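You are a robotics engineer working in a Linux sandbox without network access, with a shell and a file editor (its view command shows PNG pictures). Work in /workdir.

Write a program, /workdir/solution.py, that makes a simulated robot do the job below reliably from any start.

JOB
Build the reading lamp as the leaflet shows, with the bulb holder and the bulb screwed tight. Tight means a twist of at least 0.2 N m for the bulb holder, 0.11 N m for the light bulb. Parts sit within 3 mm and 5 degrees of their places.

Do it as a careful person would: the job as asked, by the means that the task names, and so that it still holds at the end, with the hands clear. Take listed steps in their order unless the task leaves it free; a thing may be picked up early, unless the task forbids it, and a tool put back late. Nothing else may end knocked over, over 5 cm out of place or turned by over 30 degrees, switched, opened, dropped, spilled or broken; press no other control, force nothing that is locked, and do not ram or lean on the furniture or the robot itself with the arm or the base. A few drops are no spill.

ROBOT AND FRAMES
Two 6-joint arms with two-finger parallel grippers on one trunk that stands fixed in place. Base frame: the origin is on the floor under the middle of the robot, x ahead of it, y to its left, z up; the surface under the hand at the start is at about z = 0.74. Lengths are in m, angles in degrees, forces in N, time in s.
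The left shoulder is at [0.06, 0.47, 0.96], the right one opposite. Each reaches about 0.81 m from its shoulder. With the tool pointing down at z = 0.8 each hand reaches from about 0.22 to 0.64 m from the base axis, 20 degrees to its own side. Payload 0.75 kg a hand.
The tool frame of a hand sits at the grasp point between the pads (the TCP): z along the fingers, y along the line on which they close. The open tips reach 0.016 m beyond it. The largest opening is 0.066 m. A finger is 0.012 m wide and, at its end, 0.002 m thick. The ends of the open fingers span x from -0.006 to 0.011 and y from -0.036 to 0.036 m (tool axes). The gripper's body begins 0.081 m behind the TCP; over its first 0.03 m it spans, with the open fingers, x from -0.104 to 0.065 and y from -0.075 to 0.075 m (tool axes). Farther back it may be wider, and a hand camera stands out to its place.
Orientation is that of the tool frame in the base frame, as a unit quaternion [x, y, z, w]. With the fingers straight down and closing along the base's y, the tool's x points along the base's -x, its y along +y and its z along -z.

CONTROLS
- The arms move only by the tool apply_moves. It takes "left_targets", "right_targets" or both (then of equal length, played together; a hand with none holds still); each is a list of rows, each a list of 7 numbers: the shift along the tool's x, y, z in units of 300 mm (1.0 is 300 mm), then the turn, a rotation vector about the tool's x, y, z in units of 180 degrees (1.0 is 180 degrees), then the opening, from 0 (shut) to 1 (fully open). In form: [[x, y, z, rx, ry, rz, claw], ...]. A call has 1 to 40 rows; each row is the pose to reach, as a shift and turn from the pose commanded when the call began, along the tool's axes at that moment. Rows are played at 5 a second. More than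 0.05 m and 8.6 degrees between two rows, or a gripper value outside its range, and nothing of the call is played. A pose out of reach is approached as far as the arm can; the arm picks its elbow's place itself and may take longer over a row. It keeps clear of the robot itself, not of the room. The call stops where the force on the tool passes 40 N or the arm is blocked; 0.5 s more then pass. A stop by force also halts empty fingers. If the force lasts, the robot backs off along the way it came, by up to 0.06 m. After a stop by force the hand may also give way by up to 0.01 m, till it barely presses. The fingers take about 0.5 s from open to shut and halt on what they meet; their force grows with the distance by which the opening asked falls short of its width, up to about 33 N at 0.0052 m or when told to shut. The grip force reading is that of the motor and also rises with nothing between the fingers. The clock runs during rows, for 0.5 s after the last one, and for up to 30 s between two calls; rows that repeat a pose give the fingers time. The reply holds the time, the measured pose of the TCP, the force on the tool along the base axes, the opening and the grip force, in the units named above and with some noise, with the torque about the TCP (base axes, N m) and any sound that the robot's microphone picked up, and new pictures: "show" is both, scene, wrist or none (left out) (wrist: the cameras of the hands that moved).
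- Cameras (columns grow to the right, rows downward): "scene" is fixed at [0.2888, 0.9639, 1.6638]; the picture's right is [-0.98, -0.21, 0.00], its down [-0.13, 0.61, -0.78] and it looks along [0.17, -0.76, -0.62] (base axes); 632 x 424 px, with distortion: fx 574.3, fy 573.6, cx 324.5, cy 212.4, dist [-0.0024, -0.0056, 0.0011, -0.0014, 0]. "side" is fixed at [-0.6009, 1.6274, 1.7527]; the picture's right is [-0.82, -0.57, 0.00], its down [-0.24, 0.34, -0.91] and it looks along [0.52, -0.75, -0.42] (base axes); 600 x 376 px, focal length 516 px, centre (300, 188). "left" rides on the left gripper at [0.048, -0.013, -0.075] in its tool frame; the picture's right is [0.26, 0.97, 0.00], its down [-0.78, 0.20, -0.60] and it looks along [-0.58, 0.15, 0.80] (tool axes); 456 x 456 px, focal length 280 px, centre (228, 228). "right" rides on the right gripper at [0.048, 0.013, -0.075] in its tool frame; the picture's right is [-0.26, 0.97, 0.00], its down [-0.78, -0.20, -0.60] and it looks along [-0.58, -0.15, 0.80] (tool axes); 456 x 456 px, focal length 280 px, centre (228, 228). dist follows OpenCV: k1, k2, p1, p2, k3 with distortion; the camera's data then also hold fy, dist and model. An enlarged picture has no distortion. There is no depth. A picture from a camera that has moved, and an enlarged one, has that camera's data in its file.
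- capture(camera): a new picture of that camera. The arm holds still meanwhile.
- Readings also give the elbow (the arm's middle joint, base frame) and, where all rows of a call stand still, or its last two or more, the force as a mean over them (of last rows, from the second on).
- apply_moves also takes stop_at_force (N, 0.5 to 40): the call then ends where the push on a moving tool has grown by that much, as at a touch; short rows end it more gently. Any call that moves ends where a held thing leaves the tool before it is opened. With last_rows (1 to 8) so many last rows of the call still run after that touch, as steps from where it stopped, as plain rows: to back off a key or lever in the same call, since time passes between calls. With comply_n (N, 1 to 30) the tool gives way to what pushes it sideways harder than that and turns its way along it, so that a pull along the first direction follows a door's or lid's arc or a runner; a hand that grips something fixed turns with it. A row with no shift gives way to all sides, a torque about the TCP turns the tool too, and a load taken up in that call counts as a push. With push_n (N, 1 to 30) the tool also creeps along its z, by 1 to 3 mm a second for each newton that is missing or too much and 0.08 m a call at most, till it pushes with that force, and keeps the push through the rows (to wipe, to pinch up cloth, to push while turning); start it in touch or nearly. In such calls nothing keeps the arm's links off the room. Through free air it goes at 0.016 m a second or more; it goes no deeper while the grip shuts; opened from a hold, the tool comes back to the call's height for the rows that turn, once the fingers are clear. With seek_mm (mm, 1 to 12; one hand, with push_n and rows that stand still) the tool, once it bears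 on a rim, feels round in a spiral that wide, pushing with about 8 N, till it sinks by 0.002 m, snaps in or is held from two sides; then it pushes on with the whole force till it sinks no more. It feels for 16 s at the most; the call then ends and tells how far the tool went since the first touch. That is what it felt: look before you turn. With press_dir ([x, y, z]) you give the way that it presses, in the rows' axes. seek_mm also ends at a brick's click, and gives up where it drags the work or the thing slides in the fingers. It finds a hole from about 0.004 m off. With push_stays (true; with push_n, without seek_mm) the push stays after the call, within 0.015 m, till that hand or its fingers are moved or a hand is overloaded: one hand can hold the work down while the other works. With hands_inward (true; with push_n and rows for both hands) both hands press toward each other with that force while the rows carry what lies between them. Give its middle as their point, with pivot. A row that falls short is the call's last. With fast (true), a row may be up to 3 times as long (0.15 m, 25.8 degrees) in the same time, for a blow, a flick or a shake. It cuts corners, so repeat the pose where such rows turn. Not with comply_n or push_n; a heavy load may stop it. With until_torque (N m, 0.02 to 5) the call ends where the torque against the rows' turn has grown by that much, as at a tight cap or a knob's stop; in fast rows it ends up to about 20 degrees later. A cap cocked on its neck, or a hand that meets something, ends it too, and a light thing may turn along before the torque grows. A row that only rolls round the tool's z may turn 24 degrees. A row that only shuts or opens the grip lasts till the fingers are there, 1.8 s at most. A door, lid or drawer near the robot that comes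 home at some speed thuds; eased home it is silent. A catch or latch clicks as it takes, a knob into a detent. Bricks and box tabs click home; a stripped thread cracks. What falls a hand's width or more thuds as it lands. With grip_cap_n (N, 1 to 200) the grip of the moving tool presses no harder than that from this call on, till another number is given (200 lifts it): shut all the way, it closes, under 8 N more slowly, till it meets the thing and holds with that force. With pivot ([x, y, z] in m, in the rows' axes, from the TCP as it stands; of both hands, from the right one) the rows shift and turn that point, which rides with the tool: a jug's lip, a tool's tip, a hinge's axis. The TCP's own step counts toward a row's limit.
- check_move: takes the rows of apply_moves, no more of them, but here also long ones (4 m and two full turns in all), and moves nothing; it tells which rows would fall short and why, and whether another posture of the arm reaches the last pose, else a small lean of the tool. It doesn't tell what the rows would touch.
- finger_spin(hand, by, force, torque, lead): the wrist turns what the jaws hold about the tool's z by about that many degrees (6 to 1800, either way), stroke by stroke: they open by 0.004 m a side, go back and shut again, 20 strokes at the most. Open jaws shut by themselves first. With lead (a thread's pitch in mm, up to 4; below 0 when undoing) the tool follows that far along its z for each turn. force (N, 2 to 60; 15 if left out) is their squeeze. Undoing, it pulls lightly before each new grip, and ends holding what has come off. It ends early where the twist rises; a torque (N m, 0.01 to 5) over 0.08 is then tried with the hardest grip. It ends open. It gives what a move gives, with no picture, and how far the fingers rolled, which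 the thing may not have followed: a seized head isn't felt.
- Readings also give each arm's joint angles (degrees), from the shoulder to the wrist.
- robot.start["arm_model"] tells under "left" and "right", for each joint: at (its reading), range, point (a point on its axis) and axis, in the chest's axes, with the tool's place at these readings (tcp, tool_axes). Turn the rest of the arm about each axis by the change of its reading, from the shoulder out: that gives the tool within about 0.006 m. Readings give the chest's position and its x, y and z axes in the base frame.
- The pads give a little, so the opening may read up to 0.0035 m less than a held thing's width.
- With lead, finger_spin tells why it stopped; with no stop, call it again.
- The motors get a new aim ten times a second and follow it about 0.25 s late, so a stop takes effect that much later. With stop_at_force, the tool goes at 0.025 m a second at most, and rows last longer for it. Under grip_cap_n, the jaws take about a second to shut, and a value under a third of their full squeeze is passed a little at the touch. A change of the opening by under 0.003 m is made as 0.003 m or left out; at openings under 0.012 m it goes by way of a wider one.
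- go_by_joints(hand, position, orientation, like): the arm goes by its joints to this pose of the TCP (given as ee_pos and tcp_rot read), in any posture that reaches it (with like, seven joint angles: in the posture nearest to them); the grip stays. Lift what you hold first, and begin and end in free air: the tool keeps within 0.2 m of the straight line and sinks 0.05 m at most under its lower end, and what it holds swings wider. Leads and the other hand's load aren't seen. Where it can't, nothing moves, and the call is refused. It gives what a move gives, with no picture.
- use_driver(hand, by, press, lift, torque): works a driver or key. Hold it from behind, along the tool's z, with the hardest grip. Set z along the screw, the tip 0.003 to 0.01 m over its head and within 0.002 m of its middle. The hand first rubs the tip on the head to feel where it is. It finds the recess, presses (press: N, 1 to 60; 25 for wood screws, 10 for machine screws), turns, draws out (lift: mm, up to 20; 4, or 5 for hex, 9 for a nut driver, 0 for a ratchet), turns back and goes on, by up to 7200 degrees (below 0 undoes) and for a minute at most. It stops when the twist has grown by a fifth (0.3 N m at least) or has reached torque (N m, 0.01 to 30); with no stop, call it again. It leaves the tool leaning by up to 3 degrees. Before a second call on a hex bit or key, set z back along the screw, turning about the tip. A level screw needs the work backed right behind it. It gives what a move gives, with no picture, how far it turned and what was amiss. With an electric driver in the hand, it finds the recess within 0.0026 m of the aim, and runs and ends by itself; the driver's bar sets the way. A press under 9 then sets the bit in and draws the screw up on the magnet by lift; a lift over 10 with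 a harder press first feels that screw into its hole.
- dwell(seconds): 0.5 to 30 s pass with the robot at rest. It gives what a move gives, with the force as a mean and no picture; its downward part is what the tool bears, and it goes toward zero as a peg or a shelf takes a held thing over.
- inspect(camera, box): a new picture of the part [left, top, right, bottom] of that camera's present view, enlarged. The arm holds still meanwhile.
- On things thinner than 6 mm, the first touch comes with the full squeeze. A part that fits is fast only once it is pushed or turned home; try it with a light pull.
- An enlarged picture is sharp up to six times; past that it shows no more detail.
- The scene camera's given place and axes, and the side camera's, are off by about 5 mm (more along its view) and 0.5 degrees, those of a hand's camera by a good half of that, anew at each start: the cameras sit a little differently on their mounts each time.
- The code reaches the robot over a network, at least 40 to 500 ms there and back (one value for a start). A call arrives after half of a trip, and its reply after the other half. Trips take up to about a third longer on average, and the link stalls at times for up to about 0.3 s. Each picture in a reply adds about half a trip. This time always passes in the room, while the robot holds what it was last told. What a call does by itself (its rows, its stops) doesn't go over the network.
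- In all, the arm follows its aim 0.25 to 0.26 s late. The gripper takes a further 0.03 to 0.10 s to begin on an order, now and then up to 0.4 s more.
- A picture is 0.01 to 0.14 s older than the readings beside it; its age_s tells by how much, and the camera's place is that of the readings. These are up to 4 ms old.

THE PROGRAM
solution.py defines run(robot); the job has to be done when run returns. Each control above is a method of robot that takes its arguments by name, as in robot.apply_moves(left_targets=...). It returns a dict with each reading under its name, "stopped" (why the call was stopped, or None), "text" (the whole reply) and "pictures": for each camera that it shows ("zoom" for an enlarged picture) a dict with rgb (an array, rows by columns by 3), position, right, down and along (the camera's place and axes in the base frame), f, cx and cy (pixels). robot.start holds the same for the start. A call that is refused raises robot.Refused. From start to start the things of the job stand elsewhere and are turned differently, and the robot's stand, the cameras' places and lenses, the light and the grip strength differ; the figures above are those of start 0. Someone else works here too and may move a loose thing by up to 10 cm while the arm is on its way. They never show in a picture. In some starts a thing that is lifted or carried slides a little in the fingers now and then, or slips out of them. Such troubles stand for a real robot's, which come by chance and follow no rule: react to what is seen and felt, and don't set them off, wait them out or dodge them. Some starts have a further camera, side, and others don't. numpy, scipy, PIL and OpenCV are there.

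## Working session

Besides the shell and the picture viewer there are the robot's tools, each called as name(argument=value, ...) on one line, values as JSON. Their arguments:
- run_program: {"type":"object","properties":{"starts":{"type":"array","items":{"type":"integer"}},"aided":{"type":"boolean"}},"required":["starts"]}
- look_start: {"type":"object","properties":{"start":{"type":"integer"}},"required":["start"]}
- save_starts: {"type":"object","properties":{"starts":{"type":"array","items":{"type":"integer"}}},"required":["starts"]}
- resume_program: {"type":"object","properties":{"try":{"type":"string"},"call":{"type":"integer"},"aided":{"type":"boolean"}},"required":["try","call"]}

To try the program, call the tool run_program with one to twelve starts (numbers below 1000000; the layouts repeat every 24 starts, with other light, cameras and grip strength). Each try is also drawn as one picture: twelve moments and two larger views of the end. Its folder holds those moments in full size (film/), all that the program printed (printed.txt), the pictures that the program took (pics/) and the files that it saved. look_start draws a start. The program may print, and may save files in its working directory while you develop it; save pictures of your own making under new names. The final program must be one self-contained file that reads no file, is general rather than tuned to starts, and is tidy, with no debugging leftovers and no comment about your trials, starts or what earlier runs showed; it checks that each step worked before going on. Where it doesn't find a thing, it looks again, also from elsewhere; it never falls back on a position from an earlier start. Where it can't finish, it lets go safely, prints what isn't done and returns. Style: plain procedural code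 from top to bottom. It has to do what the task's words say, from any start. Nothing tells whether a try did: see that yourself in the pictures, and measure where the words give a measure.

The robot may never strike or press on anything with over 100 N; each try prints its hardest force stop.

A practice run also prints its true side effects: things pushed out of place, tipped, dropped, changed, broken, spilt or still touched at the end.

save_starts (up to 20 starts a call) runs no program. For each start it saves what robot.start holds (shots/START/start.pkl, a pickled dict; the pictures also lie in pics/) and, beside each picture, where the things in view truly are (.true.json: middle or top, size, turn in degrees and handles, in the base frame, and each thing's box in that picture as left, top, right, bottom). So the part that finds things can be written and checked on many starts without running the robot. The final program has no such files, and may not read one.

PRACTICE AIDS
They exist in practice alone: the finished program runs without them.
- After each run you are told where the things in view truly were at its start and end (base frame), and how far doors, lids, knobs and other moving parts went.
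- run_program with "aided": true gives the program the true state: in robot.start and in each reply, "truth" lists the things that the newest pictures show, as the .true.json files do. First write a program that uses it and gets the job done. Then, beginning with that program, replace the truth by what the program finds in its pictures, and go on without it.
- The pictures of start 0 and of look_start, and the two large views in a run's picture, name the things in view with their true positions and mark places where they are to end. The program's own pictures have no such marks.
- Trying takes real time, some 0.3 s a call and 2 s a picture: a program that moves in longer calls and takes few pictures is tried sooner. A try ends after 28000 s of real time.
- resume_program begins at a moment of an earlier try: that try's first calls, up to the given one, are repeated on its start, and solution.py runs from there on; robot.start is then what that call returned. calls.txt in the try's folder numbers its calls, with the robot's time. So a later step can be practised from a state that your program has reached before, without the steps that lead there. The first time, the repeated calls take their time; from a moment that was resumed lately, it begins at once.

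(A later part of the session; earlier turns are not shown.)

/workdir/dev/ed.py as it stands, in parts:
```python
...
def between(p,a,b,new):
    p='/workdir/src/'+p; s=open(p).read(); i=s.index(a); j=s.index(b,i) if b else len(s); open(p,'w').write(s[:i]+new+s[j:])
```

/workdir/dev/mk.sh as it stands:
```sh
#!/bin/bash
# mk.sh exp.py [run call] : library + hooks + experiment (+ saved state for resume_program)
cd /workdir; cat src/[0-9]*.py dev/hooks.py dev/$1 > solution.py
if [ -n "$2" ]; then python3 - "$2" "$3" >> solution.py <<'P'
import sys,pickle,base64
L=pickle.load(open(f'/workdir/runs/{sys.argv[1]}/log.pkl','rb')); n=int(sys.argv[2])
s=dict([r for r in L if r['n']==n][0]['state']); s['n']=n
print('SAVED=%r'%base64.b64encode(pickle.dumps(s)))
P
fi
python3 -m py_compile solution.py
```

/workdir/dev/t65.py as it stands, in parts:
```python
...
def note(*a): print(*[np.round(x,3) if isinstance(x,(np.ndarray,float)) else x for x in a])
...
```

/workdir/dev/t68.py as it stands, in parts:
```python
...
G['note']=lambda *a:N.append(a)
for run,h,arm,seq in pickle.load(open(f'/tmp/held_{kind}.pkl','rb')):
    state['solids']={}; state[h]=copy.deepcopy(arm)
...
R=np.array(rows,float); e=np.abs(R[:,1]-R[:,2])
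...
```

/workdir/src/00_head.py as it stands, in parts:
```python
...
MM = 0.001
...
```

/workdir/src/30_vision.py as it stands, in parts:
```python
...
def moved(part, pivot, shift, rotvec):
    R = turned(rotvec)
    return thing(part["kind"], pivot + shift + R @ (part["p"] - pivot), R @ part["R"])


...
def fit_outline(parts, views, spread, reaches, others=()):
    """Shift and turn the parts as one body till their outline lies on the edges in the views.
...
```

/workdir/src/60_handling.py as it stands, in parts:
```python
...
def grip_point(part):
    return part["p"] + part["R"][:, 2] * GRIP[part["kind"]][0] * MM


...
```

```bash
pkill -f t68.py; sleep 1; pkill -f t68.py; sleep 1; pkill -f t68.py; sleep 1; pkill -f t68.py; sleep 1; pkill -f t68.py; cd /workdir/dev; cat /tmp/r1.txt /tmp/r2.txt; cat ed.py; grep -n "refit_held\|lift_and_look" ../src/*.py; cat ../src/70_build.py ../src/90_run.py
```

```text
Terminated                 timeout 280 python3 t68.py $k
Terminated                 timeout 280 python3 t68.py $k
Terminated                 timeout 280 python3 t68.py $k
ball 221 share [0.6  0.73 0.83] tilt err [0.4 1.  1.8 2.9] jump [0.4 1.  5.  6.3]
cone 194 share [0.71 0.74 0.8 ] tilt err [0.6 0.8 1.1 1.2] jump [0.2 0.8 0.9 1.6]
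Terminated                 timeout 280 python3 t68.py $k
def sub(p,a,b):
    p='/workdir/src/'+p; s=open(p).read(); assert s.count(a)==1,(p,a,s.count(a)); open(p,'w').write(s.replace(a,b))
def between(p,a,b,new):
    p='/workdir/src/'+p; s=open(p).read(); i=s.index(a); j=s.index(b,i) if b else len(s); open(p,'w').write(s[:i]+new+s[j:])
../src/60_handling.py:110:def refit_held(hand, view):
../src/60_handling.py:131:def lift_and_look(hand):
../src/60_handling.py:134:    refit_held(hand, look_closely(hand, around(held_part(hand), 0.008)))
../src/60_handling.py:156:    lift_and_look(hand)
../src/60_handling.py:233:        lift_and_look(hand)
../src/70_build.py:86:    refit_held(hand, view)
../src/70_build.py:95:    refit_held(hand, view)
../src/70_build.py:161:    refit_held(hand, look(hand))


# ---------------------------------------------------------------- the foot

TABLE_MIDDLE = np.array([0.52, -0.05, TABLE])  # where the search for the foot begins
WORK_PLACE = np.array([0.3, -0.08, TABLE])


def rod_grip(p):
    """The right hand's pose that holds the rod of a foot standing at p."""
    R = attitude(bearing("right", p), 65)
    return np.r_[p[:2], TABLE + 0.068] + R[:, 2] * 0.006, R


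def holds_rod():
    return 4 * MM < opening("right") < 12 * MM


def slide_foot():
    """Take the rod low down and draw the foot over the table toward the work place."""
    p, R = rod_grip(state["foot"]["p"])
    jump("right", p - R[:, 2] * 0.1 + UP * 0.12, R)
    glide("right", p - R[:, 2] * 0.08, R)
    spot_lamp(look("right"))
    start = state["foot"]["p"]
    settle("right", *rod_grip(start), 1.5 * MM, 3 * MM)
    set_opening("right", 0)
    if not holds_rod():
        raise Trouble("the fingers missed the rod")
    p, R = rod_grip(WORK_PLACE + unit(WORK_PLACE - start) * 8 * MM)
    glide("right", p, R, step=0.009)
    glide("right", tool("right")[0] * (1 - UP) + p * UP)


def fetch_foot():
    """Bring the foot, which is too heavy to lift, to where both hands reach it from above; gives views of it there."""
    for _ in range(7):
        views = find_lamp("right", state["foot"]["p"] if state["foot"] else TABLE_MIDDLE, 0.15)
        if np.linalg.norm(state["foot"]["p"] - WORK_PLACE) < 0.025:
            return views
        try:
            slide_foot()
        except Trouble as trouble:
            print(f"Looking again, as {trouble}.")
        if holds_rod():
            state["foot"] = thing("rod", np.r_[tool("right")[0][:2], TABLE])
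        set_opening("right", FULL_OPEN)
        rise("right", 0.96)
    raise Trouble("the foot could not be brought within reach")


def link_arms(views):
    """Bring both arms into one frame by their views of the foot."""
    foot = thing("rod", np.r_[state["foot"]["p"][:2], TABLE])
    for hand_views, parts in views:
        state["sightings"] += [(view, foot, ray) for view in hand_views for ray in [sight(view, parts, [], (2 * MM, MM))] if ray is not None]
    adjust()
    state["foot"]["p"] = foot["p"]


# ---------------------------------------------------------------- setting parts on the lamp

# Sideways offsets to try, one after another, where a part does not go in.
NUDGES = np.array([(0, 0, 0), (0, 0, 0), (1, 0, 0), (-1, 0, 0), (0, 1, 0), (0, -1, 0)]) * 1.3 * MM


def tool_for(hand, p):
    """The tool's pose that holds the part upright with its underside at p, the fingers leaning away from the shoulder."""
    held, axis = state[hand]["held"], state["foot"]["R"][:, 2]
    if askew(hand):
        raise Trouble(f"the {held['kind']} has swung in the fingers")
    up = held["R"][:, 2]
    across = unit(np.array([0, 1, 0]) - up * up[1])
    wanted = unit(np.cross(axis, heading(bearing(hand, state["foot"]["p"]))))
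    R = np.c_[axis, wanted, np.cross(axis, wanted)] @ np.c_[up, across, np.cross(up, across)].T
    return p - R @ held["p"], R


def carry(hand, level, back, aside):
    """Carry the held part to a height beside the lamp's axis, and see from there that the lamp is in its place."""
    azimuth = bearing(hand, state["foot"]["p"])
    p, R = tool_for(hand, on_axis(level) - heading(azimuth) * back + heading(azimuth + 90 * side_of(hand)) * aside)
    rise(hand, tool(hand)[0][2] + 0.87 - held_part(hand)["p"][2])
    jump(hand, p, R)
    view = look(hand)
    refit_held(hand, view)
    spot_lamp(view, [held_part(hand)])
    return view


def sight_over(hand, level, views=()):
    """Measure the held part and the lamp under it in one close picture."""
    top = thing("dish", on_axis(level - 0.03))
    view = look_closely(hand, np.vstack([around(held_part(hand), 0.005), around(top, 0), on_axis(level)]))
    refit_held(hand, view)
    refit_lamp([*views, view], [held_part(hand)], (3, 2, 1, 0.6))
    note("lamp", on_axis(level), np.degrees(state["foot"]["R"][:2, 2]))


def insert(hand, entry, depth):
    """Bring the held part over the level at which it meets the lamp, and lower it by the depth that it should go in."""
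    for nudge in NUDGES:
        glide(hand, *tool_for(hand, on_axis(entry + 0.012)))
        sight_over(hand, entry)
        settle(hand, *tool_for(hand, on_axis(entry + 0.004) + nudge))
        glide(hand, *tool_for(hand, on_axis(entry - depth - 0.002) + nudge), step=0.004)
        note("in", entry - level_of(held_part(hand)), depth)
        check_hold(hand)
        if level_of(held_part(hand)) < entry - depth / 2:
            return
    raise Trouble(f"the {state[hand]['held']['kind']} does not go on")


def withdraw(hand):
    """Let go of the part on the lamp and lift the hand clear of it."""
    top = max(part["p"][2] + height(part["kind"]) for part in [*lamp(), held_part(hand)])
    let_go(hand)
    p, R = tool(hand)
    glide(hand, p * (1 - UP) + UP * max(top + 0.045, p[2]) - R[:, 2] * (1 - UP) * 0.04, step=0.02)


def can_follow(hand, level):
    """Whether the gripper can take the held part down the rod to this level, with its wrist still bent."""
    p, R = tool_for(hand, on_axis(level))
    return clearance(p, R, opening(hand), lamp()[:1]) > 0.006 and true_joints(hand, p, R, joints(hand))[4] > 0.15


def thread_on(hand, seat):
    """Slip the held part over the rod, and lower it as far as the gripper can follow."""
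    tip = height("rod")
    view = carry(hand, tip + 0.05, 0.05, 0)
    glide(hand, *tool_for(hand, on_axis(tip + 0.035)))
    sight_over(hand, tip, [view])
    insert(hand, tip, 0.013)
    level = seat + 0.001
    while level < tip - 0.02 and not can_follow(hand, level):
        level += 0.002
    glide(hand, *tool_for(hand, on_axis(level)), step=0.006)
    note("down", level - seat, level_of(held_part(hand)) - level)
    withdraw(hand)


def set_sleeve(hand, seat):
    """Lower the sleeve over the bulb into the dish."""
    top = level_of(lamp()[-1]) + height("bulb")
    carry(hand, top + 0.02, 0.02, 0.07)
    glide(hand, *tool_for(hand, on_axis(top + 0.015)))
    sight_over(hand, top)
    settle(hand, *tool_for(hand, on_axis(top + 0.008)), 1.5 * MM, 3 * MM)
    insert(hand, seat + 0.01, 0.01)
    withdraw(hand)


def set_shade(hand, seat):
    """Lower the shade till it rests on the sleeve."""
    top, foot = level_of(lamp()[-1]) + height("sleeve"), state["foot"]
    carry(hand, top + 0.03, 0.02, 0.13)
    if np.linalg.norm(state["foot"]["p"] - foot["p"]) < 8 * MM:
        state["foot"] = foot  # it has not moved, and the close views of the sleeve placed it more finely
    glide(hand, *tool_for(hand, on_axis(top + 0.02)))
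    refit_held(hand, look(hand))
    for nudge in NUDGES[1:] * 1.5:
        settle(hand, *tool_for(hand, on_axis(seat + 0.02) + nudge))
        glide(hand, *tool_for(hand, on_axis(seat - 0.002) + nudge), step=0.004)
        note("shade", level_of(held_part(hand)) - seat)
        if level_of(held_part(hand)) < seat + 0.008:
            break
        glide(hand, tool(hand)[0] + UP * 0.008)
    withdraw(hand)


def take_off(hand, part):
    """Lift a part that sits wrongly off the lamp again."""
    home, top = state[hand]["taken_at"], max(each["p"][2] + height(each["kind"]) for each in lamp())
    state["loose"].append(part)
    try:
        pick(hand, part)
    finally:
        state["loose"], state[hand]["taken_at"] = without(state["loose"], part), home
    rise(hand, tool(hand)[0][2] + top + 0.02 - held_part(hand)["p"][2])


# ---------------------------------------------------------------- screwing

# For each screwed part: the level at which it meets the lamp, how far it slips in before the thread
# takes, the thread's pitch (mm), and the twist that counts as tight (N m).
THREAD = {"holder": (167, 7, 1.25, 0.2), "bulb": (189, 5.5, 2.5, 0.11)}
TWIST = 0.26  # aimed for with both: the holder bears the bulb's twist too, and so is proved tight once more
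STROKE = 115


def take_mounted(hand, part):
    """Measure a part that stands on its thread, and take it by its middle."""
    view, axis = look_closely(hand, around(part, 0.014)), state["foot"]["R"][:, 2]
    _, (found,) = best_match([view], [part], 8 * MM)
    (found,), share = fit_outline([found], [view], [3 * MM, 3 * MM, MM, 0.02, 0.02, 0.02], np.array([4, 3, 2, 1.2, 0.8, 0.5]) * MM)
    note("regrip", share, found["p"], found["p"] - part["p"], np.degrees(found["R"][:2, 2]))
    if share < 0.45:
        raise Trouble(f"the {part['kind']} is not seen on its thread")
    found = thing(part["kind"], middle_of(found) - axis * height(part["kind"]) / 2, state["foot"]["R"])
    state["foot"]["p"] = state["foot"]["p"] + (found["p"] - on_axis(level_of(found)))
    R = turned(np.cross(axis, tool(hand)[1][:, 2])) @ tool(hand)[1]
    settle(hand, grip_place(found, R), R, tries=4)
    set_opening(hand, 0)
    hold(hand, found)
    check_hold(hand)


def regrip(hand):
    """Let go of the part being screwed, turn the hand back, and take the part again."""
    part = held_part(hand)
    play(hand, [holding_at(hand, joints(hand))] * 2)
    state[hand]["held"] = None
    set_opening(hand, grip_width(part["kind"]) + 0.02)
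    for share in (0.5, 1):
        turn_about(hand, joints(hand), middle_of(part), -state["foot"]["R"][:, 2], (-STROKE - math.degrees(joints(hand)[5])) * share)
    take_mounted(hand, thing(part["kind"], on_axis(level_of(part)), state["foot"]["R"]))


def stroke(hand):
    """Turn the part on till the wrist is at its end, the part is tight or the fingers slip; records the twist that it bore."""
    kind, moments = state[hand]["held"]["kind"], state[hand]["moments"]
    q, pivot, axis = joints(hand), middle_of(held_part(hand)), -state["foot"]["R"][:, 2]
    twists, slid = [0.0, 0.0], 0.0
    while math.degrees(q[5]) < STROKE and state["twist"][kind] < TWIST and abs(slid) < 2.5 * MM:
        loaded, before = len(twists) < 3 or max(twists[-2:]) > 0.075, held_part(hand)["p"]
        q = turn_about(hand, q, pivot, axis, 5 if loaded else 15, THREAD[kind][2] * MM, PUSH)
        moments.append(state["reading"][hand + "_moment"][2])
        twists.append(moments[-1] - np.median(moments[:30]))
        state["twist"][kind] = max(state["twist"][kind], np.median(twists[-3:]))
        slid = slid + (held_part(hand)["p"] - before) @ tool(hand)[1][:, 0] if loaded else 0.0
    note("stroke", np.round(twists[2:], 2), slid, tool(hand)[0] - true_tool(hand, q)[0])
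    check_hold(hand)
    return np.median(twists[-3:])


def tighten(hand):
    """Turn the held part, stroke by stroke, till it is tight."""
    kind, hard_strokes = state[hand]["held"]["kind"], 0
    for _ in range(16):
        hard_strokes += stroke(hand) > 0.12
        if state["twist"][kind] >= TWIST or hard_strokes == 4:
            break
        regrip(hand)
    play(hand, [holding_at(hand, joints(hand))] * 2)
    note("screwed", kind, state["twist"][kind], np.median(state[hand]["moments"][:30]), level_of(held_part(hand)))
    withdraw(hand)


def screw_on(hand, _seat):
    """Set the held part on its thread and screw it tight."""
    kind = state[hand]["held"]["kind"]
    entry, slip = np.array(THREAD[kind][:2]) * MM
    view = carry(hand, entry + 0.04, 0.0, 0.04)
    glide(hand, *tool_for(hand, on_axis(entry + 0.03)))
    sight_over(hand, entry, [view])
    insert(hand, entry, slip)
    state["twist"][kind] = 0.0
    tighten(hand)


def screw_further(hand, part):
    """Come down on a part that stands on its thread, and screw it tight."""
    R = attitude(bearing(hand, part["p"]), 0)
    state["twist"][part["kind"]] = 0.0
    set_opening(hand, grip_width(part["kind"]) + 0.024)
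    jump(hand, grip_place(part, R) + UP * 0.06, R)
    take_mounted(hand, part)
    tighten(hand)


# ---------------------------------------------------------------- the job

SETTERS = {"holder": screw_on, "bulb": screw_on, "sleeve": set_sleeve, "shade": set_shade}


def other_than(hand):
    return HANDS[hand == "left"]


def lose(kind, near):
    """Count a part among the loose ones again, to be looked for near a place."""
    state["twist"].pop(kind, None)
    state["loose"].append(thing(kind, np.r_[near[:2], resting(kind)]))


def back_off(hand):
    """Open the fingers, unless they hold a free part, and lift the hand above the lamp."""
    held, here = state[hand]["held"], tool(hand)[0]
    if held and held["kind"] in state["twist"]:
        state["twist"][held["kind"]] = 0.0
    if held and not holding(hand) and np.linalg.norm((here - state["foot"]["p"])[:2]) > 0.05:
        lose(held["kind"], here)
    if held is None or held["kind"] in state["twist"] or not holding(hand):
        let_go(hand)
    top = max([0.9] + [part["p"][2] + height(part["kind"]) for part in lamp() + unconfirmed()])
    lowest = held_part(hand)["p"][2] if state[hand]["held"] else tool(hand)[0][2] - 0.03
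    rise(hand, tool(hand)[0][2] + top + 0.012 - lowest)


def take_stock(hand, kind, seat, start_over):
    """After a mishap, get clear and see where the lamp and the part are; gives the part if it is on the lamp."""
    back_off(hand)
    if state[hand]["held"]:
        if start_over or state[hand]["held"]["kind"] != kind:
            put_down(hand)
        park(hand)
        find_lamp(other_than(hand), state["foot"]["p"], 0.025)
        park(other_than(hand))
    elif unconfirmed():
        mounted = seen_on_lamp(find_lamp(hand, state["foot"]["p"], 0.025), kind, seat)
        if mounted:
            return mounted
        lose(kind, state["foot"]["p"])
    return None


def is_done(part, seat):
    return in_place(part, seat) and (part["kind"] not in THREAD or state["twist"].get(part["kind"], 0) >= THREAD[part["kind"]][3])


def work_with(hand):
    """Make this the hand at work, with the other one out of its way."""
    if state["at_work"] != hand:
        park(state["at_work"])
        state["at_work"] = hand


def fetch(kind, after_mishap):
    """Find a part and pick it up. The left hand takes the beads, the right one the rest and what the left cannot get at."""
    part = next((part for part in state["loose"] if part["kind"] == kind), None)
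    if part is None:
        raise Trouble(f"the {kind} has not been seen")
    for hand in HANDS if kind in KINDS["left"] else ["right"]:
        work_with(hand)
        if find(hand, part, after_mishap):
            make_way(hand, part)
            if plan_grip(hand, part)[0] is not None:
                return pick(hand, part)
    state["loose"] = without(state["loose"], part)  # so that it is looked for on the lamp too
    state["vain_searches"] += 1
    raise Trouble(f"the {kind} cannot be found within reach")


def add_part(kind, seat):
    """Put a part on the lamp and see that it is in its place; after a mishap, look again and go on from there."""
    for attempt in range(10):
        try:
            mounted = take_stock(state["at_work"], kind, seat, attempt % 3 == 0) if attempt else None
            if is_done(mounted, seat):
                return
            if not mounted and not state[state["at_work"]]["held"]:
                fetch(kind, attempt > 0)
            hand = state["at_work"]
            if mounted and kind in THREAD:
                screw_further(hand, mounted)
            else:
                if mounted:
                    take_off(hand, mounted)
                if askew(hand):
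                    set_upright(hand)
                SETTERS.get(kind, thread_on)(hand, seat)
            if is_done(seen_on_lamp([look(hand)], kind, seat), seat):
                return
        except Trouble as trouble:
            if state["vain_searches"] > 3:
                raise
            print(f"Looking again, as {trouble}.")
    raise Trouble(f"the {kind} could not be put in its place")


def patiently(hand, step, *arguments):
    """Take a step, and after a mishap take it again."""
    for _ in range(2):
        try:
            return step(*arguments)
        except Trouble as trouble:
            print(f"Looking again, as {trouble}.")
            back_off(hand)
    return step(*arguments)


def get_ready():
    """Calibrate the arms, find the parts, and bring the foot within reach of both hands."""
    for hand in HANDS:
        park(hand)
    for hand in HANDS:
        patiently(hand, survey, hand)
        park(hand)
    seen = [(patiently("right", fetch_foot), lamp())]
    park("right")
    seen.append((patiently("left", find_lamp, "left", state["foot"]["p"], 0.05), lamp()))
    link_arms(seen)


def build():
    for kind, seat in steps_left():
        note("=====", kind)
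        add_part(kind, seat * MM)
        state["built"].append((kind, seat * MM))
    park(state["at_work"])


def stand_down(hand):
    """Put down what the hand holds and take it out of the way."""
    try:
        back_off(hand)
        if state[hand]["held"]:
            put_down(hand)
        park(hand)
    except Trouble as trouble:
        print(f"The {hand} hand stays where it is, as {trouble}.")


def run(robot):
    state.update(robot=robot, reading=dict(robot.start), solids={}, sightings=[], loose=[], foot=None,
                 built=[("rod", 0), ("slab", 0)], twist={}, at_work="left", vain_searches=0)
    for hand in HANDS:
        state[hand] = load_arm(robot.start, hand)
    try:
        get_ready()
        build()
        print("The lamp is built: the holder bore a twist of {holder:.2f} N m, the bulb {bulb:.2f} N m.".format(**state["twist"]))
    except Trouble as trouble:
        print(f"Stopped, as {trouble}. Not done: {', '.join(kind for kind, _ in steps_left()) or 'clearing the hands'}.")
        for hand in HANDS:
            stand_down(hand)
```

```bash
cd /workdir/dev; python3 - <<'P'
from ed import *
between('60_handling.py','    slid = [(x, z, 0)','    note("held"','''    slid = [(x, z, 0) for x in (0, -5, 5) for z in (0, -5, 5)] + [(x, z, 0) for z in range(10, 40, 4) for x in (0, z / 2)]
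    swung = [(0, 5, -0.3), (0, 5, 0.3)] + [(0, 0, swing * way) for swing in np.arange(0.15, 3, 0.15) for way in (-1, 1)]
    (found,), share = fit_outline([before], [view], spread, reaches[3:])
    to_beat = share
    for x, z, swing in slid + swung:
        doubt = 0.05 + 0.1 * abs(swing)
        if to_beat + doubt < 0.86:
            guess = moved(before, grip_point(before), R @ [x * MM, 0, z * MM], R[:, 1] * swing)
            (fitted,), fit = fit_outline([guess], [view], spread, reaches)
            if fit - doubt > to_beat:
                found, share, to_beat = fitted, fit, fit - doubt
''')
P
sed -i "s/for run,h,arm,seq in pickle.load(open(f'\/tmp\/held_{kind}.pkl','rb')):/import time,os\nT0=time.time()\nfor run,h,arm,seq in pickle.load(open(f'\/tmp\/held_{kind}.pkl','rb'))[::int(os.environ.get('SUB',1))]:/" t68.py; echo "print('time per view',(time.time()-T0)/len(R))" >> t68.py
export OMP_NUM_THREADS=1 OPENBLAS_NUM_THREADS=1 SUB=3
(for k in holder dish bulb sleeve shade; do python3 t68.py $k; done > /tmp/r1.txt 2>&1 &) ; (for k in ball drum cone collar ring; do python3 t68.py $k; done > /tmp/r2.txt 2>&1 &); sleep 500; cat /tmp/r1.txt /tmp/r2.txt
```

```text
holder 69 share [0.53 0.62 0.68] tilt err [0.4 0.8 1.2 1.7] jump [0.5 1.5 3.5 4.4]
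time per view 1.4512383143107097
dish 63 share [0.46 0.7  0.76] tilt err [0.3 0.6 0.7 0.8] jump [0.1 0.4 1.9 1.9]
time per view 0.9966857130565341
044_start109 403 1 [ 0.8   7.57  8.   66.63]
bulb 64 share [0.69 0.72 0.79] tilt err [0.7 1.8 2.  2.1] jump [ 0.4  2.  27.6 66.6]
time per view 0.49438948556780815
sleeve 54 share [0.62 0.63 0.7 ] tilt err [0.3 0.6 0.7 0.7] jump [0.1 0.4 0.6 0.7]
time per view 1.2218243192743372
shade 36 share [0.72 0.73 0.81] tilt err [0.5 0.8 0.9 0.9] jump [0.4 0.8 1.  1. ]
time per view 0.486612253718906
ball 74 share [0.6  0.72 0.83] tilt err [0.5 1.  1.6 1.6] jump [0.4 1.1 4.5 6.3]
time per view 0.31586951178473394
drum 68 share [0.61 0.62 0.72] tilt err [0.3 0.7 1.4 1.5] jump [0.2 0.6 1.3 2. ]
time per view 1.0516606358920826
cone 68 share [0.72 0.75 0.79] tilt err [0.6 0.9 1.1 1.2] jump [0.2 0.8 0.9 0.9]
time per view 0.3813430807169746
044_start114 916 0 [ 0.81 10.86 10.   11.03]
collar 71 share [0.68 0.72 0.78] tilt err [0.3 0.8 1.  1.1] jump [ 0.3  0.7  5.6 11. ]
time per view 0.4831443941089469
ring 140 share [0.83 0.87 0.91] tilt err [0.3 0.7 0.9 1.1] jump [0.2 0.5 0.9 1. ]
time per view 0.022012054920196533
```

```bash
cd /workdir/dev
export OMP_NUM_THREADS=1 OPENBLAS_NUM_THREADS=1
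(timeout 540 python3 t72.py holder bulb sleeve dish > /tmp/r1.txt 2>&1 &) ; timeout 540 python3 t72.py ball drum cone collar > /tmp/r2.txt 2>&1; sleep 20; cat /tmp/r1.txt /tmp/r2.txt
```

```text
holder 2.1 {'slide': (13, []), 'small': (13, []), 'big': (13, [])}
bulb 1.5 {'slide': (14, []), 'small': (13, ['WRONG 0.70']), 'big': (13, ['WRONG 0.81'])}
sleeve 1.9 {'slide': (11, ['WRONG 0.50']), 'small': (12, []), 'big': (12, [])}
ball 1.2 {'slide': (16, ['WRONG 0.75']), 'small': (16, ['WRONG 0.89']), 'big': (15, ['WRONG 0.80', 'WRONG 0.88'])}
drum 2.0 {'slide': (17, []), 'small': (17, []), 'big': (17, [])}
cone 1.2 {'slide': (15, []), 'small': (15, []), 'big': (15, [])}
collar 1.3 {'slide': (17, []), 'small': (17, []), 'big': (17, [])}
```

```bash
cd /workdir/dev; cat e38.py; cat hooks.py; cat ../src/20_motion.py
```

```text
# when does go_by_joints refuse? (resumed with the ball in the left hand)
def run(robot):
    try:
        dev_begin(robot); h='left'
        rise(h,1.02); park(h)
        (part,R0),held=state[h]['taken_at'],state[h]['held']
        for sw,lat in ((17,0),(21,0),(21,3),(24,3),(27,3),(30,0),(35,3),(21,-6),(27,-6)):
            R=turned(R0[:,1]*np.radians(-sw))@turned(R0[:,0]*np.radians(lat))@R0
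            p=part['p']-R@held['p']+UP*0.11; q=posture(h,p,R)
            tag=(sw,lat,round(np.degrees(np.arccos(-R[2,2]))),None if q is None else np.degrees(q).round().tolist())
            if q is None: builtins.print(tag); continue
            try:
                swing_to(h,q); builtins.print(tag,'ok',np.degrees(joints(h)).round())
            except Trouble as e: builtins.print(tag,e); continue
            try: park(h)
            except Trouble as e: builtins.print('park',e)
    except Exception: traceback.print_exc()
    finally: dump()

# ======== development hooks (not part of the final program)
import pickle,time,traceback,copy,base64
np.set_printoptions(precision=4,suppress=True,linewidth=200)
LOG=[]; BASE=[0]
_call=call
import builtins
def note(*a):
    with open('notes.txt','a') as f: builtins.print('  #%d'%(len(LOG)-1+BASE[0]),*[(np.round(x,4) if isinstance(x,(np.ndarray,float,np.floating)) else x) for x in a],file=f)
def print(*a):
    note('PRINT',*a); builtins.print(*[str(x)[:110] for x in a])
def _rec(name,r,args):
    rec={k:v for k,v in state['reading'].items() if k not in('arm_model','pictures') and ' times; ' not in k}
    rec['tag']=name; rec['n']=len(LOG)+BASE[0]; rec['args']={k:v for k,v in args.items() if 'targets' not in k}
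    rec['errors']={h:state[h]['errors'].copy() for h in HANDS if h in state}
    rec['pictures']={c:{k:(cv2.imencode('.png',np.ascontiguousarray(v))[1] if k=='rgb' else v) for k,v in p.items()} for c,p in r.get('pictures',{}).items()}
    LOG.append(rec)
def _snap():
    if LOG: LOG[-1]['state']=copy.deepcopy({k:v for k,v in state.items() if k not in('robot','reading','solids','sightings')})
def call(name,**a):
    _snap()
    r=_call(name,**a); _rec(name,r,a)
    if r['stopped']: note('[stopped]',name,r['stopped'])
    return r
def dump(): _snap(); pickle.dump(LOG,open('log.pkl','wb'))
TN={'brass collar':'collar','cherry ball':'ball','brass ring':'ring','marble drum':'drum','cherry cone':'cone','brass dish':'dish','bulb holder':'holder','light bulb':'bulb','opal sleeve':'sleeve','lamp shade':'shade','lamp foot':'rod'}
def truth(kind): return [t for t in state['reading'].get('truth',[]) if TN.get(t['name'])==kind]
def tell(*kinds,camera='scene'):
    call('capture',camera=camera)
    for k in kinds:
        for t in truth(k): note('TRUE',{a:b for a,b in t.items() if a not in('size','box')})
def show(h,tag=''):
    S=state['reading']; note(tag,'t',S['t'],h,'p',np.round(tool(h)[0],4),'F',S[h+'_wrist_force'],'M',S[h+'_moment'],'w',S[h+'_gripper_width'],'g',S[h+'_grip_force'],'q',S[h+'_joint angles'])
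def extra(r):
    return ' | '.join(l for l in r['text'].split('\n') if not l.startswith(('left_','right_','chest','t:','left joints','right joints')))
def dev_begin(robot):
    state.update(robot=robot,reading={k:v for k,v in robot.start.items() if k!='pictures'},solids={},sightings=[])
    if 'SAVED' in globals():
        s=pickle.loads(base64.b64decode(SAVED)); BASE[0]=s.pop('n'); state.update(s)
    else:
        for h in HANDS: state[h]=load_arm(robot.start,h)
    _rec('start',robot.start,{}); LOG[0]['start']={k:v for k,v in robot.start.items()}


# ---------------------------------------------------------------- moving

class Trouble(Exception):
    """A step that cannot be finished as planned."""


# Half width of each joint's friction band (the shoulder's grows with its load), and the joints' stiffness (N m/rad).
FRICTION = np.radians([0.17, 1.2, 0.42, 0.15, 0.22, 0.2])
STIFFNESS = np.array([140, 190, 210, 30, 40, 14])


def call(name, **arguments):
    try:
        reply = getattr(state["robot"], name)(**arguments)
    except state["robot"].Refused as refusal:
        raise Trouble(f"the robot refused a move ({refusal})") from None
    state["reading"].update({key: value for key, value in reply.items() if key != "pictures"})
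    return reply


def joints(hand):
    """The joint angles as read, refined by the finer reading of the tool's pose."""
    reading = state["reading"]
    coarse = np.radians(reading[hand + "_joint angles"])[state[hand]["real"]]
    R = Rotation.from_quat(reading[hand + "_tcp_rot"]).as_matrix()
    return solve_joints(hand, np.array(reading[hand + "_ee_pos"]), R, coarse)


def tool(hand):
    return true_tool(hand, joints(hand))


def opening(hand):
    return state["reading"][hand + "_gripper_width"]


def bearing(hand, p):
    """The azimuth of p as seen from the hand's shoulder."""
    away = np.asarray(p) - state[hand]["point"][1]
    return math.degrees(math.atan2(away[1], away[0]))


def heading(azimuth):
    return np.array([math.cos(math.radians(azimuth)), math.sin(math.radians(azimuth)), 0])


def posture(hand, p, R):
    """Joint readings that put the tool at p, R with the elbow up, or None if that is out of easy reach."""
    arm = state[hand]
    wrist = p - 0.2 * R[:, 2]
    if np.linalg.norm(wrist - arm["point"][1]) > 0.594:
        return None
    for pitch in (70, -30):
        q = np.radians([bearing(hand, wrist) * arm["axis"][0][2], 20, 85, 0, pitch, 0])
        _, R0, axes, _ = chain(hand, q)
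        q[5] = turn_of(R @ R0.T) @ axes[5]
        q = (true_joints(hand, p, R, q) + np.pi) % (2 * np.pi) - np.pi
        inside = (q > arm["range"][:, 0] + 0.07).all() and (q < arm["range"][:, 1] - 0.07).all()
        if inside and abs(q[3]) < np.radians(100) and np.linalg.norm(true_tool(hand, q)[0] - p) < MM:
            return q
    return None


def sag_and_friction(hand, q):
    """What to add to the command against gravity, and against friction in the way of motion."""
    p, R, axes, points = chain(hand, q)
    weights = [((points[1] + points[2]) / 2, 7.8), ((points[2] + points[4]) / 2, 7.8), (p - 0.13 * R[:, 2], 8.8)]
    shoulder, elbow = (sum(np.cross(at - points[j], -weight * UP) @ axes[j] for at, weight in weights[j - 1:]) for j in (1, 2))
    return -np.radians([0, 0.19 * shoulder, 0.09 * elbow, 0, 0, 0]), FRICTION * [1, 0.45 + 0.07 * abs(shoulder), 1, 1, 1, 1]


def holding_at(hand, q, push=0.0):
    """The joint command that keeps the arm at q, pressing down with a force (N)."""
    p, _, axes, points = chain(hand, q)
    return q + sag_and_friction(hand, q)[0] - np.cross(axes, p - points) @ UP * push / STIFFNESS


def heed(hand, reply):
    """After a stop, or where a move falls short, the robot holds the hand where it is."""
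    if reply["stopped"] or "out of reach" in reply["text"]:
        state[hand]["command"] = chain(hand, holding_at(hand, joints(hand)))[:2]
        raise Trouble(f"the {hand} arm {reply['stopped'] or 'fell short'}")


def play(hand, commands):
    """Send joint commands as rows, and keep track of the commanded pose."""
    arm = state[hand]
    for first in range(0, len(commands), 40):
        p0, R0 = arm["command"]
        poses = [chain(hand, q)[:2] for q in commands[first:first + 40]]
        rows = [np.r_[R0.T @ (p - p0) / 0.3, turn_of(R0.T @ R) / np.pi, arm["opening"]].tolist() for p, R in poses]
        reply = call("apply_moves", **{hand + "_targets": rows})
        arm["command"] = poses[-1]
        heed(hand, reply)


def swing_to(hand, q):
    """Go through free air by the joints; where the robot will not do that by itself, take the same way by rows."""
    p, R = chain(hand, holding_at(hand, q))[:2]
    try:
        reply = call("go_by_joints", hand=hand, position=p.tolist(), orientation=Rotation.from_matrix(R).as_quat().tolist(),
                     like=np.insert(np.degrees(q), 2, 0).tolist())
    except Trouble:
        way = np.linspace(joints(hand), q, math.ceil(np.degrees(np.abs(q - joints(hand)).max()) / 2) + 1)
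        play(hand, [holding_at(hand, between) for between in way])
    else:
        state[hand]["command"] = p, R
        heed(hand, reply)


def glide(hand, p, R=None, step=0.012):
    """Go along a straight line, leading each moving joint by its friction and easing off at the end."""
    path = [joints(hand)]
    p0, R0 = true_tool(hand, path[0])
    turn = np.zeros(3) if R is None else turn_of(R @ R0.T)
    count = math.ceil(1.57 * max(np.linalg.norm(p - p0) / step, np.degrees(np.linalg.norm(turn)) / 4.5)) + 1
    for share in 0.5 - 0.5 * np.cos(np.pi * np.arange(1, count + 1) / count):
        path.append(true_joints(hand, p0 + (p - p0) * share, turned(turn * share) @ R0, path[-1]))
    commands = []
    for i in range(1, count + 1):
        sag, friction = sag_and_friction(hand, path[i])
        way = np.clip((path[min(count, i + 2)] - path[max(0, i - 3)]) / np.radians(0.06), -1, 1)
        commands.append(path[i] + sag + friction * way)
    play(hand, commands + commands[-1:] * 2 + [path[-1] + sag])


def settle(hand, p, R, across=0.5 * MM, along=1.2 * MM, tries=6):
    """Glide to p, R until the hand is there within the given distances, sideways and in height."""
    for _ in range(tries):
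        miss = tool(hand)[0] - p
        if math.hypot(miss[0], miss[1]) < across and abs(miss[2]) < along and np.linalg.norm(turn_of(R @ tool(hand)[1].T)) < 0.02:
            return
        glide(hand, p, R)


def turn_about(hand, q, pivot, axis, degrees, lead=0.0, push=0.0):
    """Turn the hand from q about a line, going along it by the lead for each turn; gives the new q."""
    p, R = true_tool(hand, q)
    commands = []
    for share in np.linspace(0, degrees / 360, math.ceil(abs(degrees) / 8) + 1):
        turn = turned(axis * share * 2 * np.pi)
        q = true_joints(hand, pivot + turn @ (p - pivot) + axis * lead * share, turn @ R, q)
        commands.append(holding_at(hand, q, push))
    play(hand, commands)
    return q


def set_opening(hand, width, force=200):
    arm = state[hand]
    arm["opening"] = float(np.clip(width / FULL_OPEN, 0, 1))
    heed(hand, call("apply_moves", grip_cap_n=force, **{hand + "_targets": [[0, 0, 0, 0, 0, 0, arm["opening"]]] * 3}))
```

```bash
cd /workdir; dev/mk.sh e38.py 052_start208 143; ls runs | tail -5; cat runs/053*/printed.txt | head -30
```

```text
051_start215
051_start216
051_start217
052_start208
053_start208
(17, 0, 47, [15.0, 32.0, 92.0, 3.0, 10.0, -1.0]) ok [15. 30. 92.  4. 11. -2.]
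(21, 0, 51, [15.0, 31.0, 95.0, 1.0, 3.0, 1.0]) ok [15. 30. 96.  3.  4. -1.]
(21, 3, 51, [14.0, 31.0, 95.0, 61.0, 6.0, -60.0]) the robot refused a move (it found no way there; nothing moved)
(24, 3, 54, [14.0, 31.0, 97.0, -54.0, -4.0, 55.0]) the robot refused a move (it found no way there; nothing moved)
(27, 3, 57, [14.0, 31.0, 100.0, -25.0, -8.0, 26.0]) the robot refused a move (it found no way there; nothing moved)
(30, 0, 60, [15.0, 32.0, 102.0, 3.0, -12.0, -1.0]) ok [ 15.  30. 102.   4. -12.  -2.]
(35, 3, 65, [14.0, 33.0, 104.0, -9.0, -21.0, 9.0]) the robot refused a move (it found no way there; nothing moved)
(21, -6, 51, [18.0, 32.0, 95.0, -69.0, 10.0, 72.0]) the robot refused a move (it found no way there; nothing moved)
(27, -6, 57, [18.0, 32.0, 99.0, 52.0, -11.0, -47.0]) the robot refused a move (it found no way there; nothing moved)
```

resume_program(try="052_start208", call=143, aided=true)

```text
start 208: the program ran to its end; ended at 484 s after 52 calls; force stops 0; side effects: lamp ball is still touched; picture: runs/054_start208/film.png
truly, at the start (base frame, m): lamp foot middle [0.555, -0.066, 0.823], turned -68.0 degrees; brass collar middle [0.558, 0.197, 0.752], turned 7.0 degrees; cherry ball middle [0.647, 0.298, 0.764], turned 7.0 degrees; brass ring middle [0.459, 0.185, 0.751], turned 7.0 degrees; marble drum middle [0.657, 0.209, 0.758], turned 7.0 degrees; brass ring middle [0.548, 0.286, 0.751], turned 7.0 degrees; cherry cone middle [0.448, 0.275, 0.76], turned 7.0 degrees; brass dish middle [0.449, -0.296, 0.753], turned 5.0 degrees; opal sleeve middle [0.529, -0.289, 0.794], turned 5.0 degrees; lamp shade middle [0.646, -0.33, 0.775], turned 5.0 degrees; bulb holder middle [0.532, -0.389, 0.763], turned 5.0 degrees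; light bulb middle [0.467, -0.395, 0.779], turned 5.0 degrees; grey bead tray middle [0.553, 0.242, 0.747], turned -83.0 degrees; grey shade tray middle [0.568, -0.336, 0.752], turned -85.0 degrees
truly, at the end (base frame, m): lamp foot middle [0.293, -0.09, 0.823], turned -44.0 degrees; brass collar middle [0.293, -0.09, 0.776], turned -32.0 degrees; cherry ball middle [0.298, 0.379, 1.07], turned -4.0 degrees; brass ring middle [0.459, 0.185, 0.751], turned 7.0 degrees; marble drum middle [0.657, 0.209, 0.759], turned 7.0 degrees; brass ring middle [0.548, 0.286, 0.751], turned 7.0 degrees; cherry cone middle [0.448, 0.275, 0.76], turned 7.0 degrees; brass dish middle [0.449, -0.296, 0.753], turned 5.0 degrees; opal sleeve middle [0.529, -0.289, 0.794], turned 5.0 degrees; lamp shade middle [0.646, -0.33, 0.775], turned 5.0 degrees; bulb holder middle [0.532, -0.389, 0.763], turned 5.0 degrees; light bulb middle [0.467, -0.395, 0.779], turned 5.0 degrees; divider middle [0.385, 0.543, 0.784], turned -90.0 degrees; brass finial middle [0.275, 0.53, 0.754], turned 0.0 degrees; divider middle [0.385, 0.591, 0.784], turned -90.0 degrees; brass finial middle [0.275, 0.58, 0.754], turned 0.0 degrees
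(17, 0, 47, [15.0, 32.0, 92.0, 3.0, 10.0, -1.0]) ok [15. 31. 92.  3. 11. -1.]
(21, 0, 51, [15.0, 31.0, 95.0, 1.0, 3.0, 1.0]) ok [15. 30. 96.  4.  4. -2.]
(21, 3, 51, [14.0, 31.0, 95.0, 61.0, 6.0, -60.0]) ok [ 14.  30.  96.  60.   6. -59.]
(24, 3, 54, [14.0, 31.0, 97.0, -54.0, -4.0, 55.0]) ok [ 14.  30.  98. -53.  -4.  54.]
(27, 3, 57, [14.0, 31.0, 100.0, -25.0, -8.0, 26.0]) ok [ 14.  30. 100. -27.  -7.  28.]
(30, 0, 60, [15.0, 32.0, 102.0, 3.0, -12.0, -1.0]) ok [ 15.  30. 102.   4. -12.  -2.]
(35, 3, 65, [14.0, 33.0, 104.0, -9.0, -21.0, 9.0]) ok [ 14.  31. 105.  -8. -21.   9.]
(21, -6, 51, [18.0, 32.0, 95.0, -69.0, 10.0, 72.0]) ok [ 18.  30.  95. -67.  10.  71.]
(27, -6, 57, [18.0, 32.0, 99.0, 52.0, -11.0, -47.0]) ok [ 18.  30. 100.  51. -10. -47.]
```

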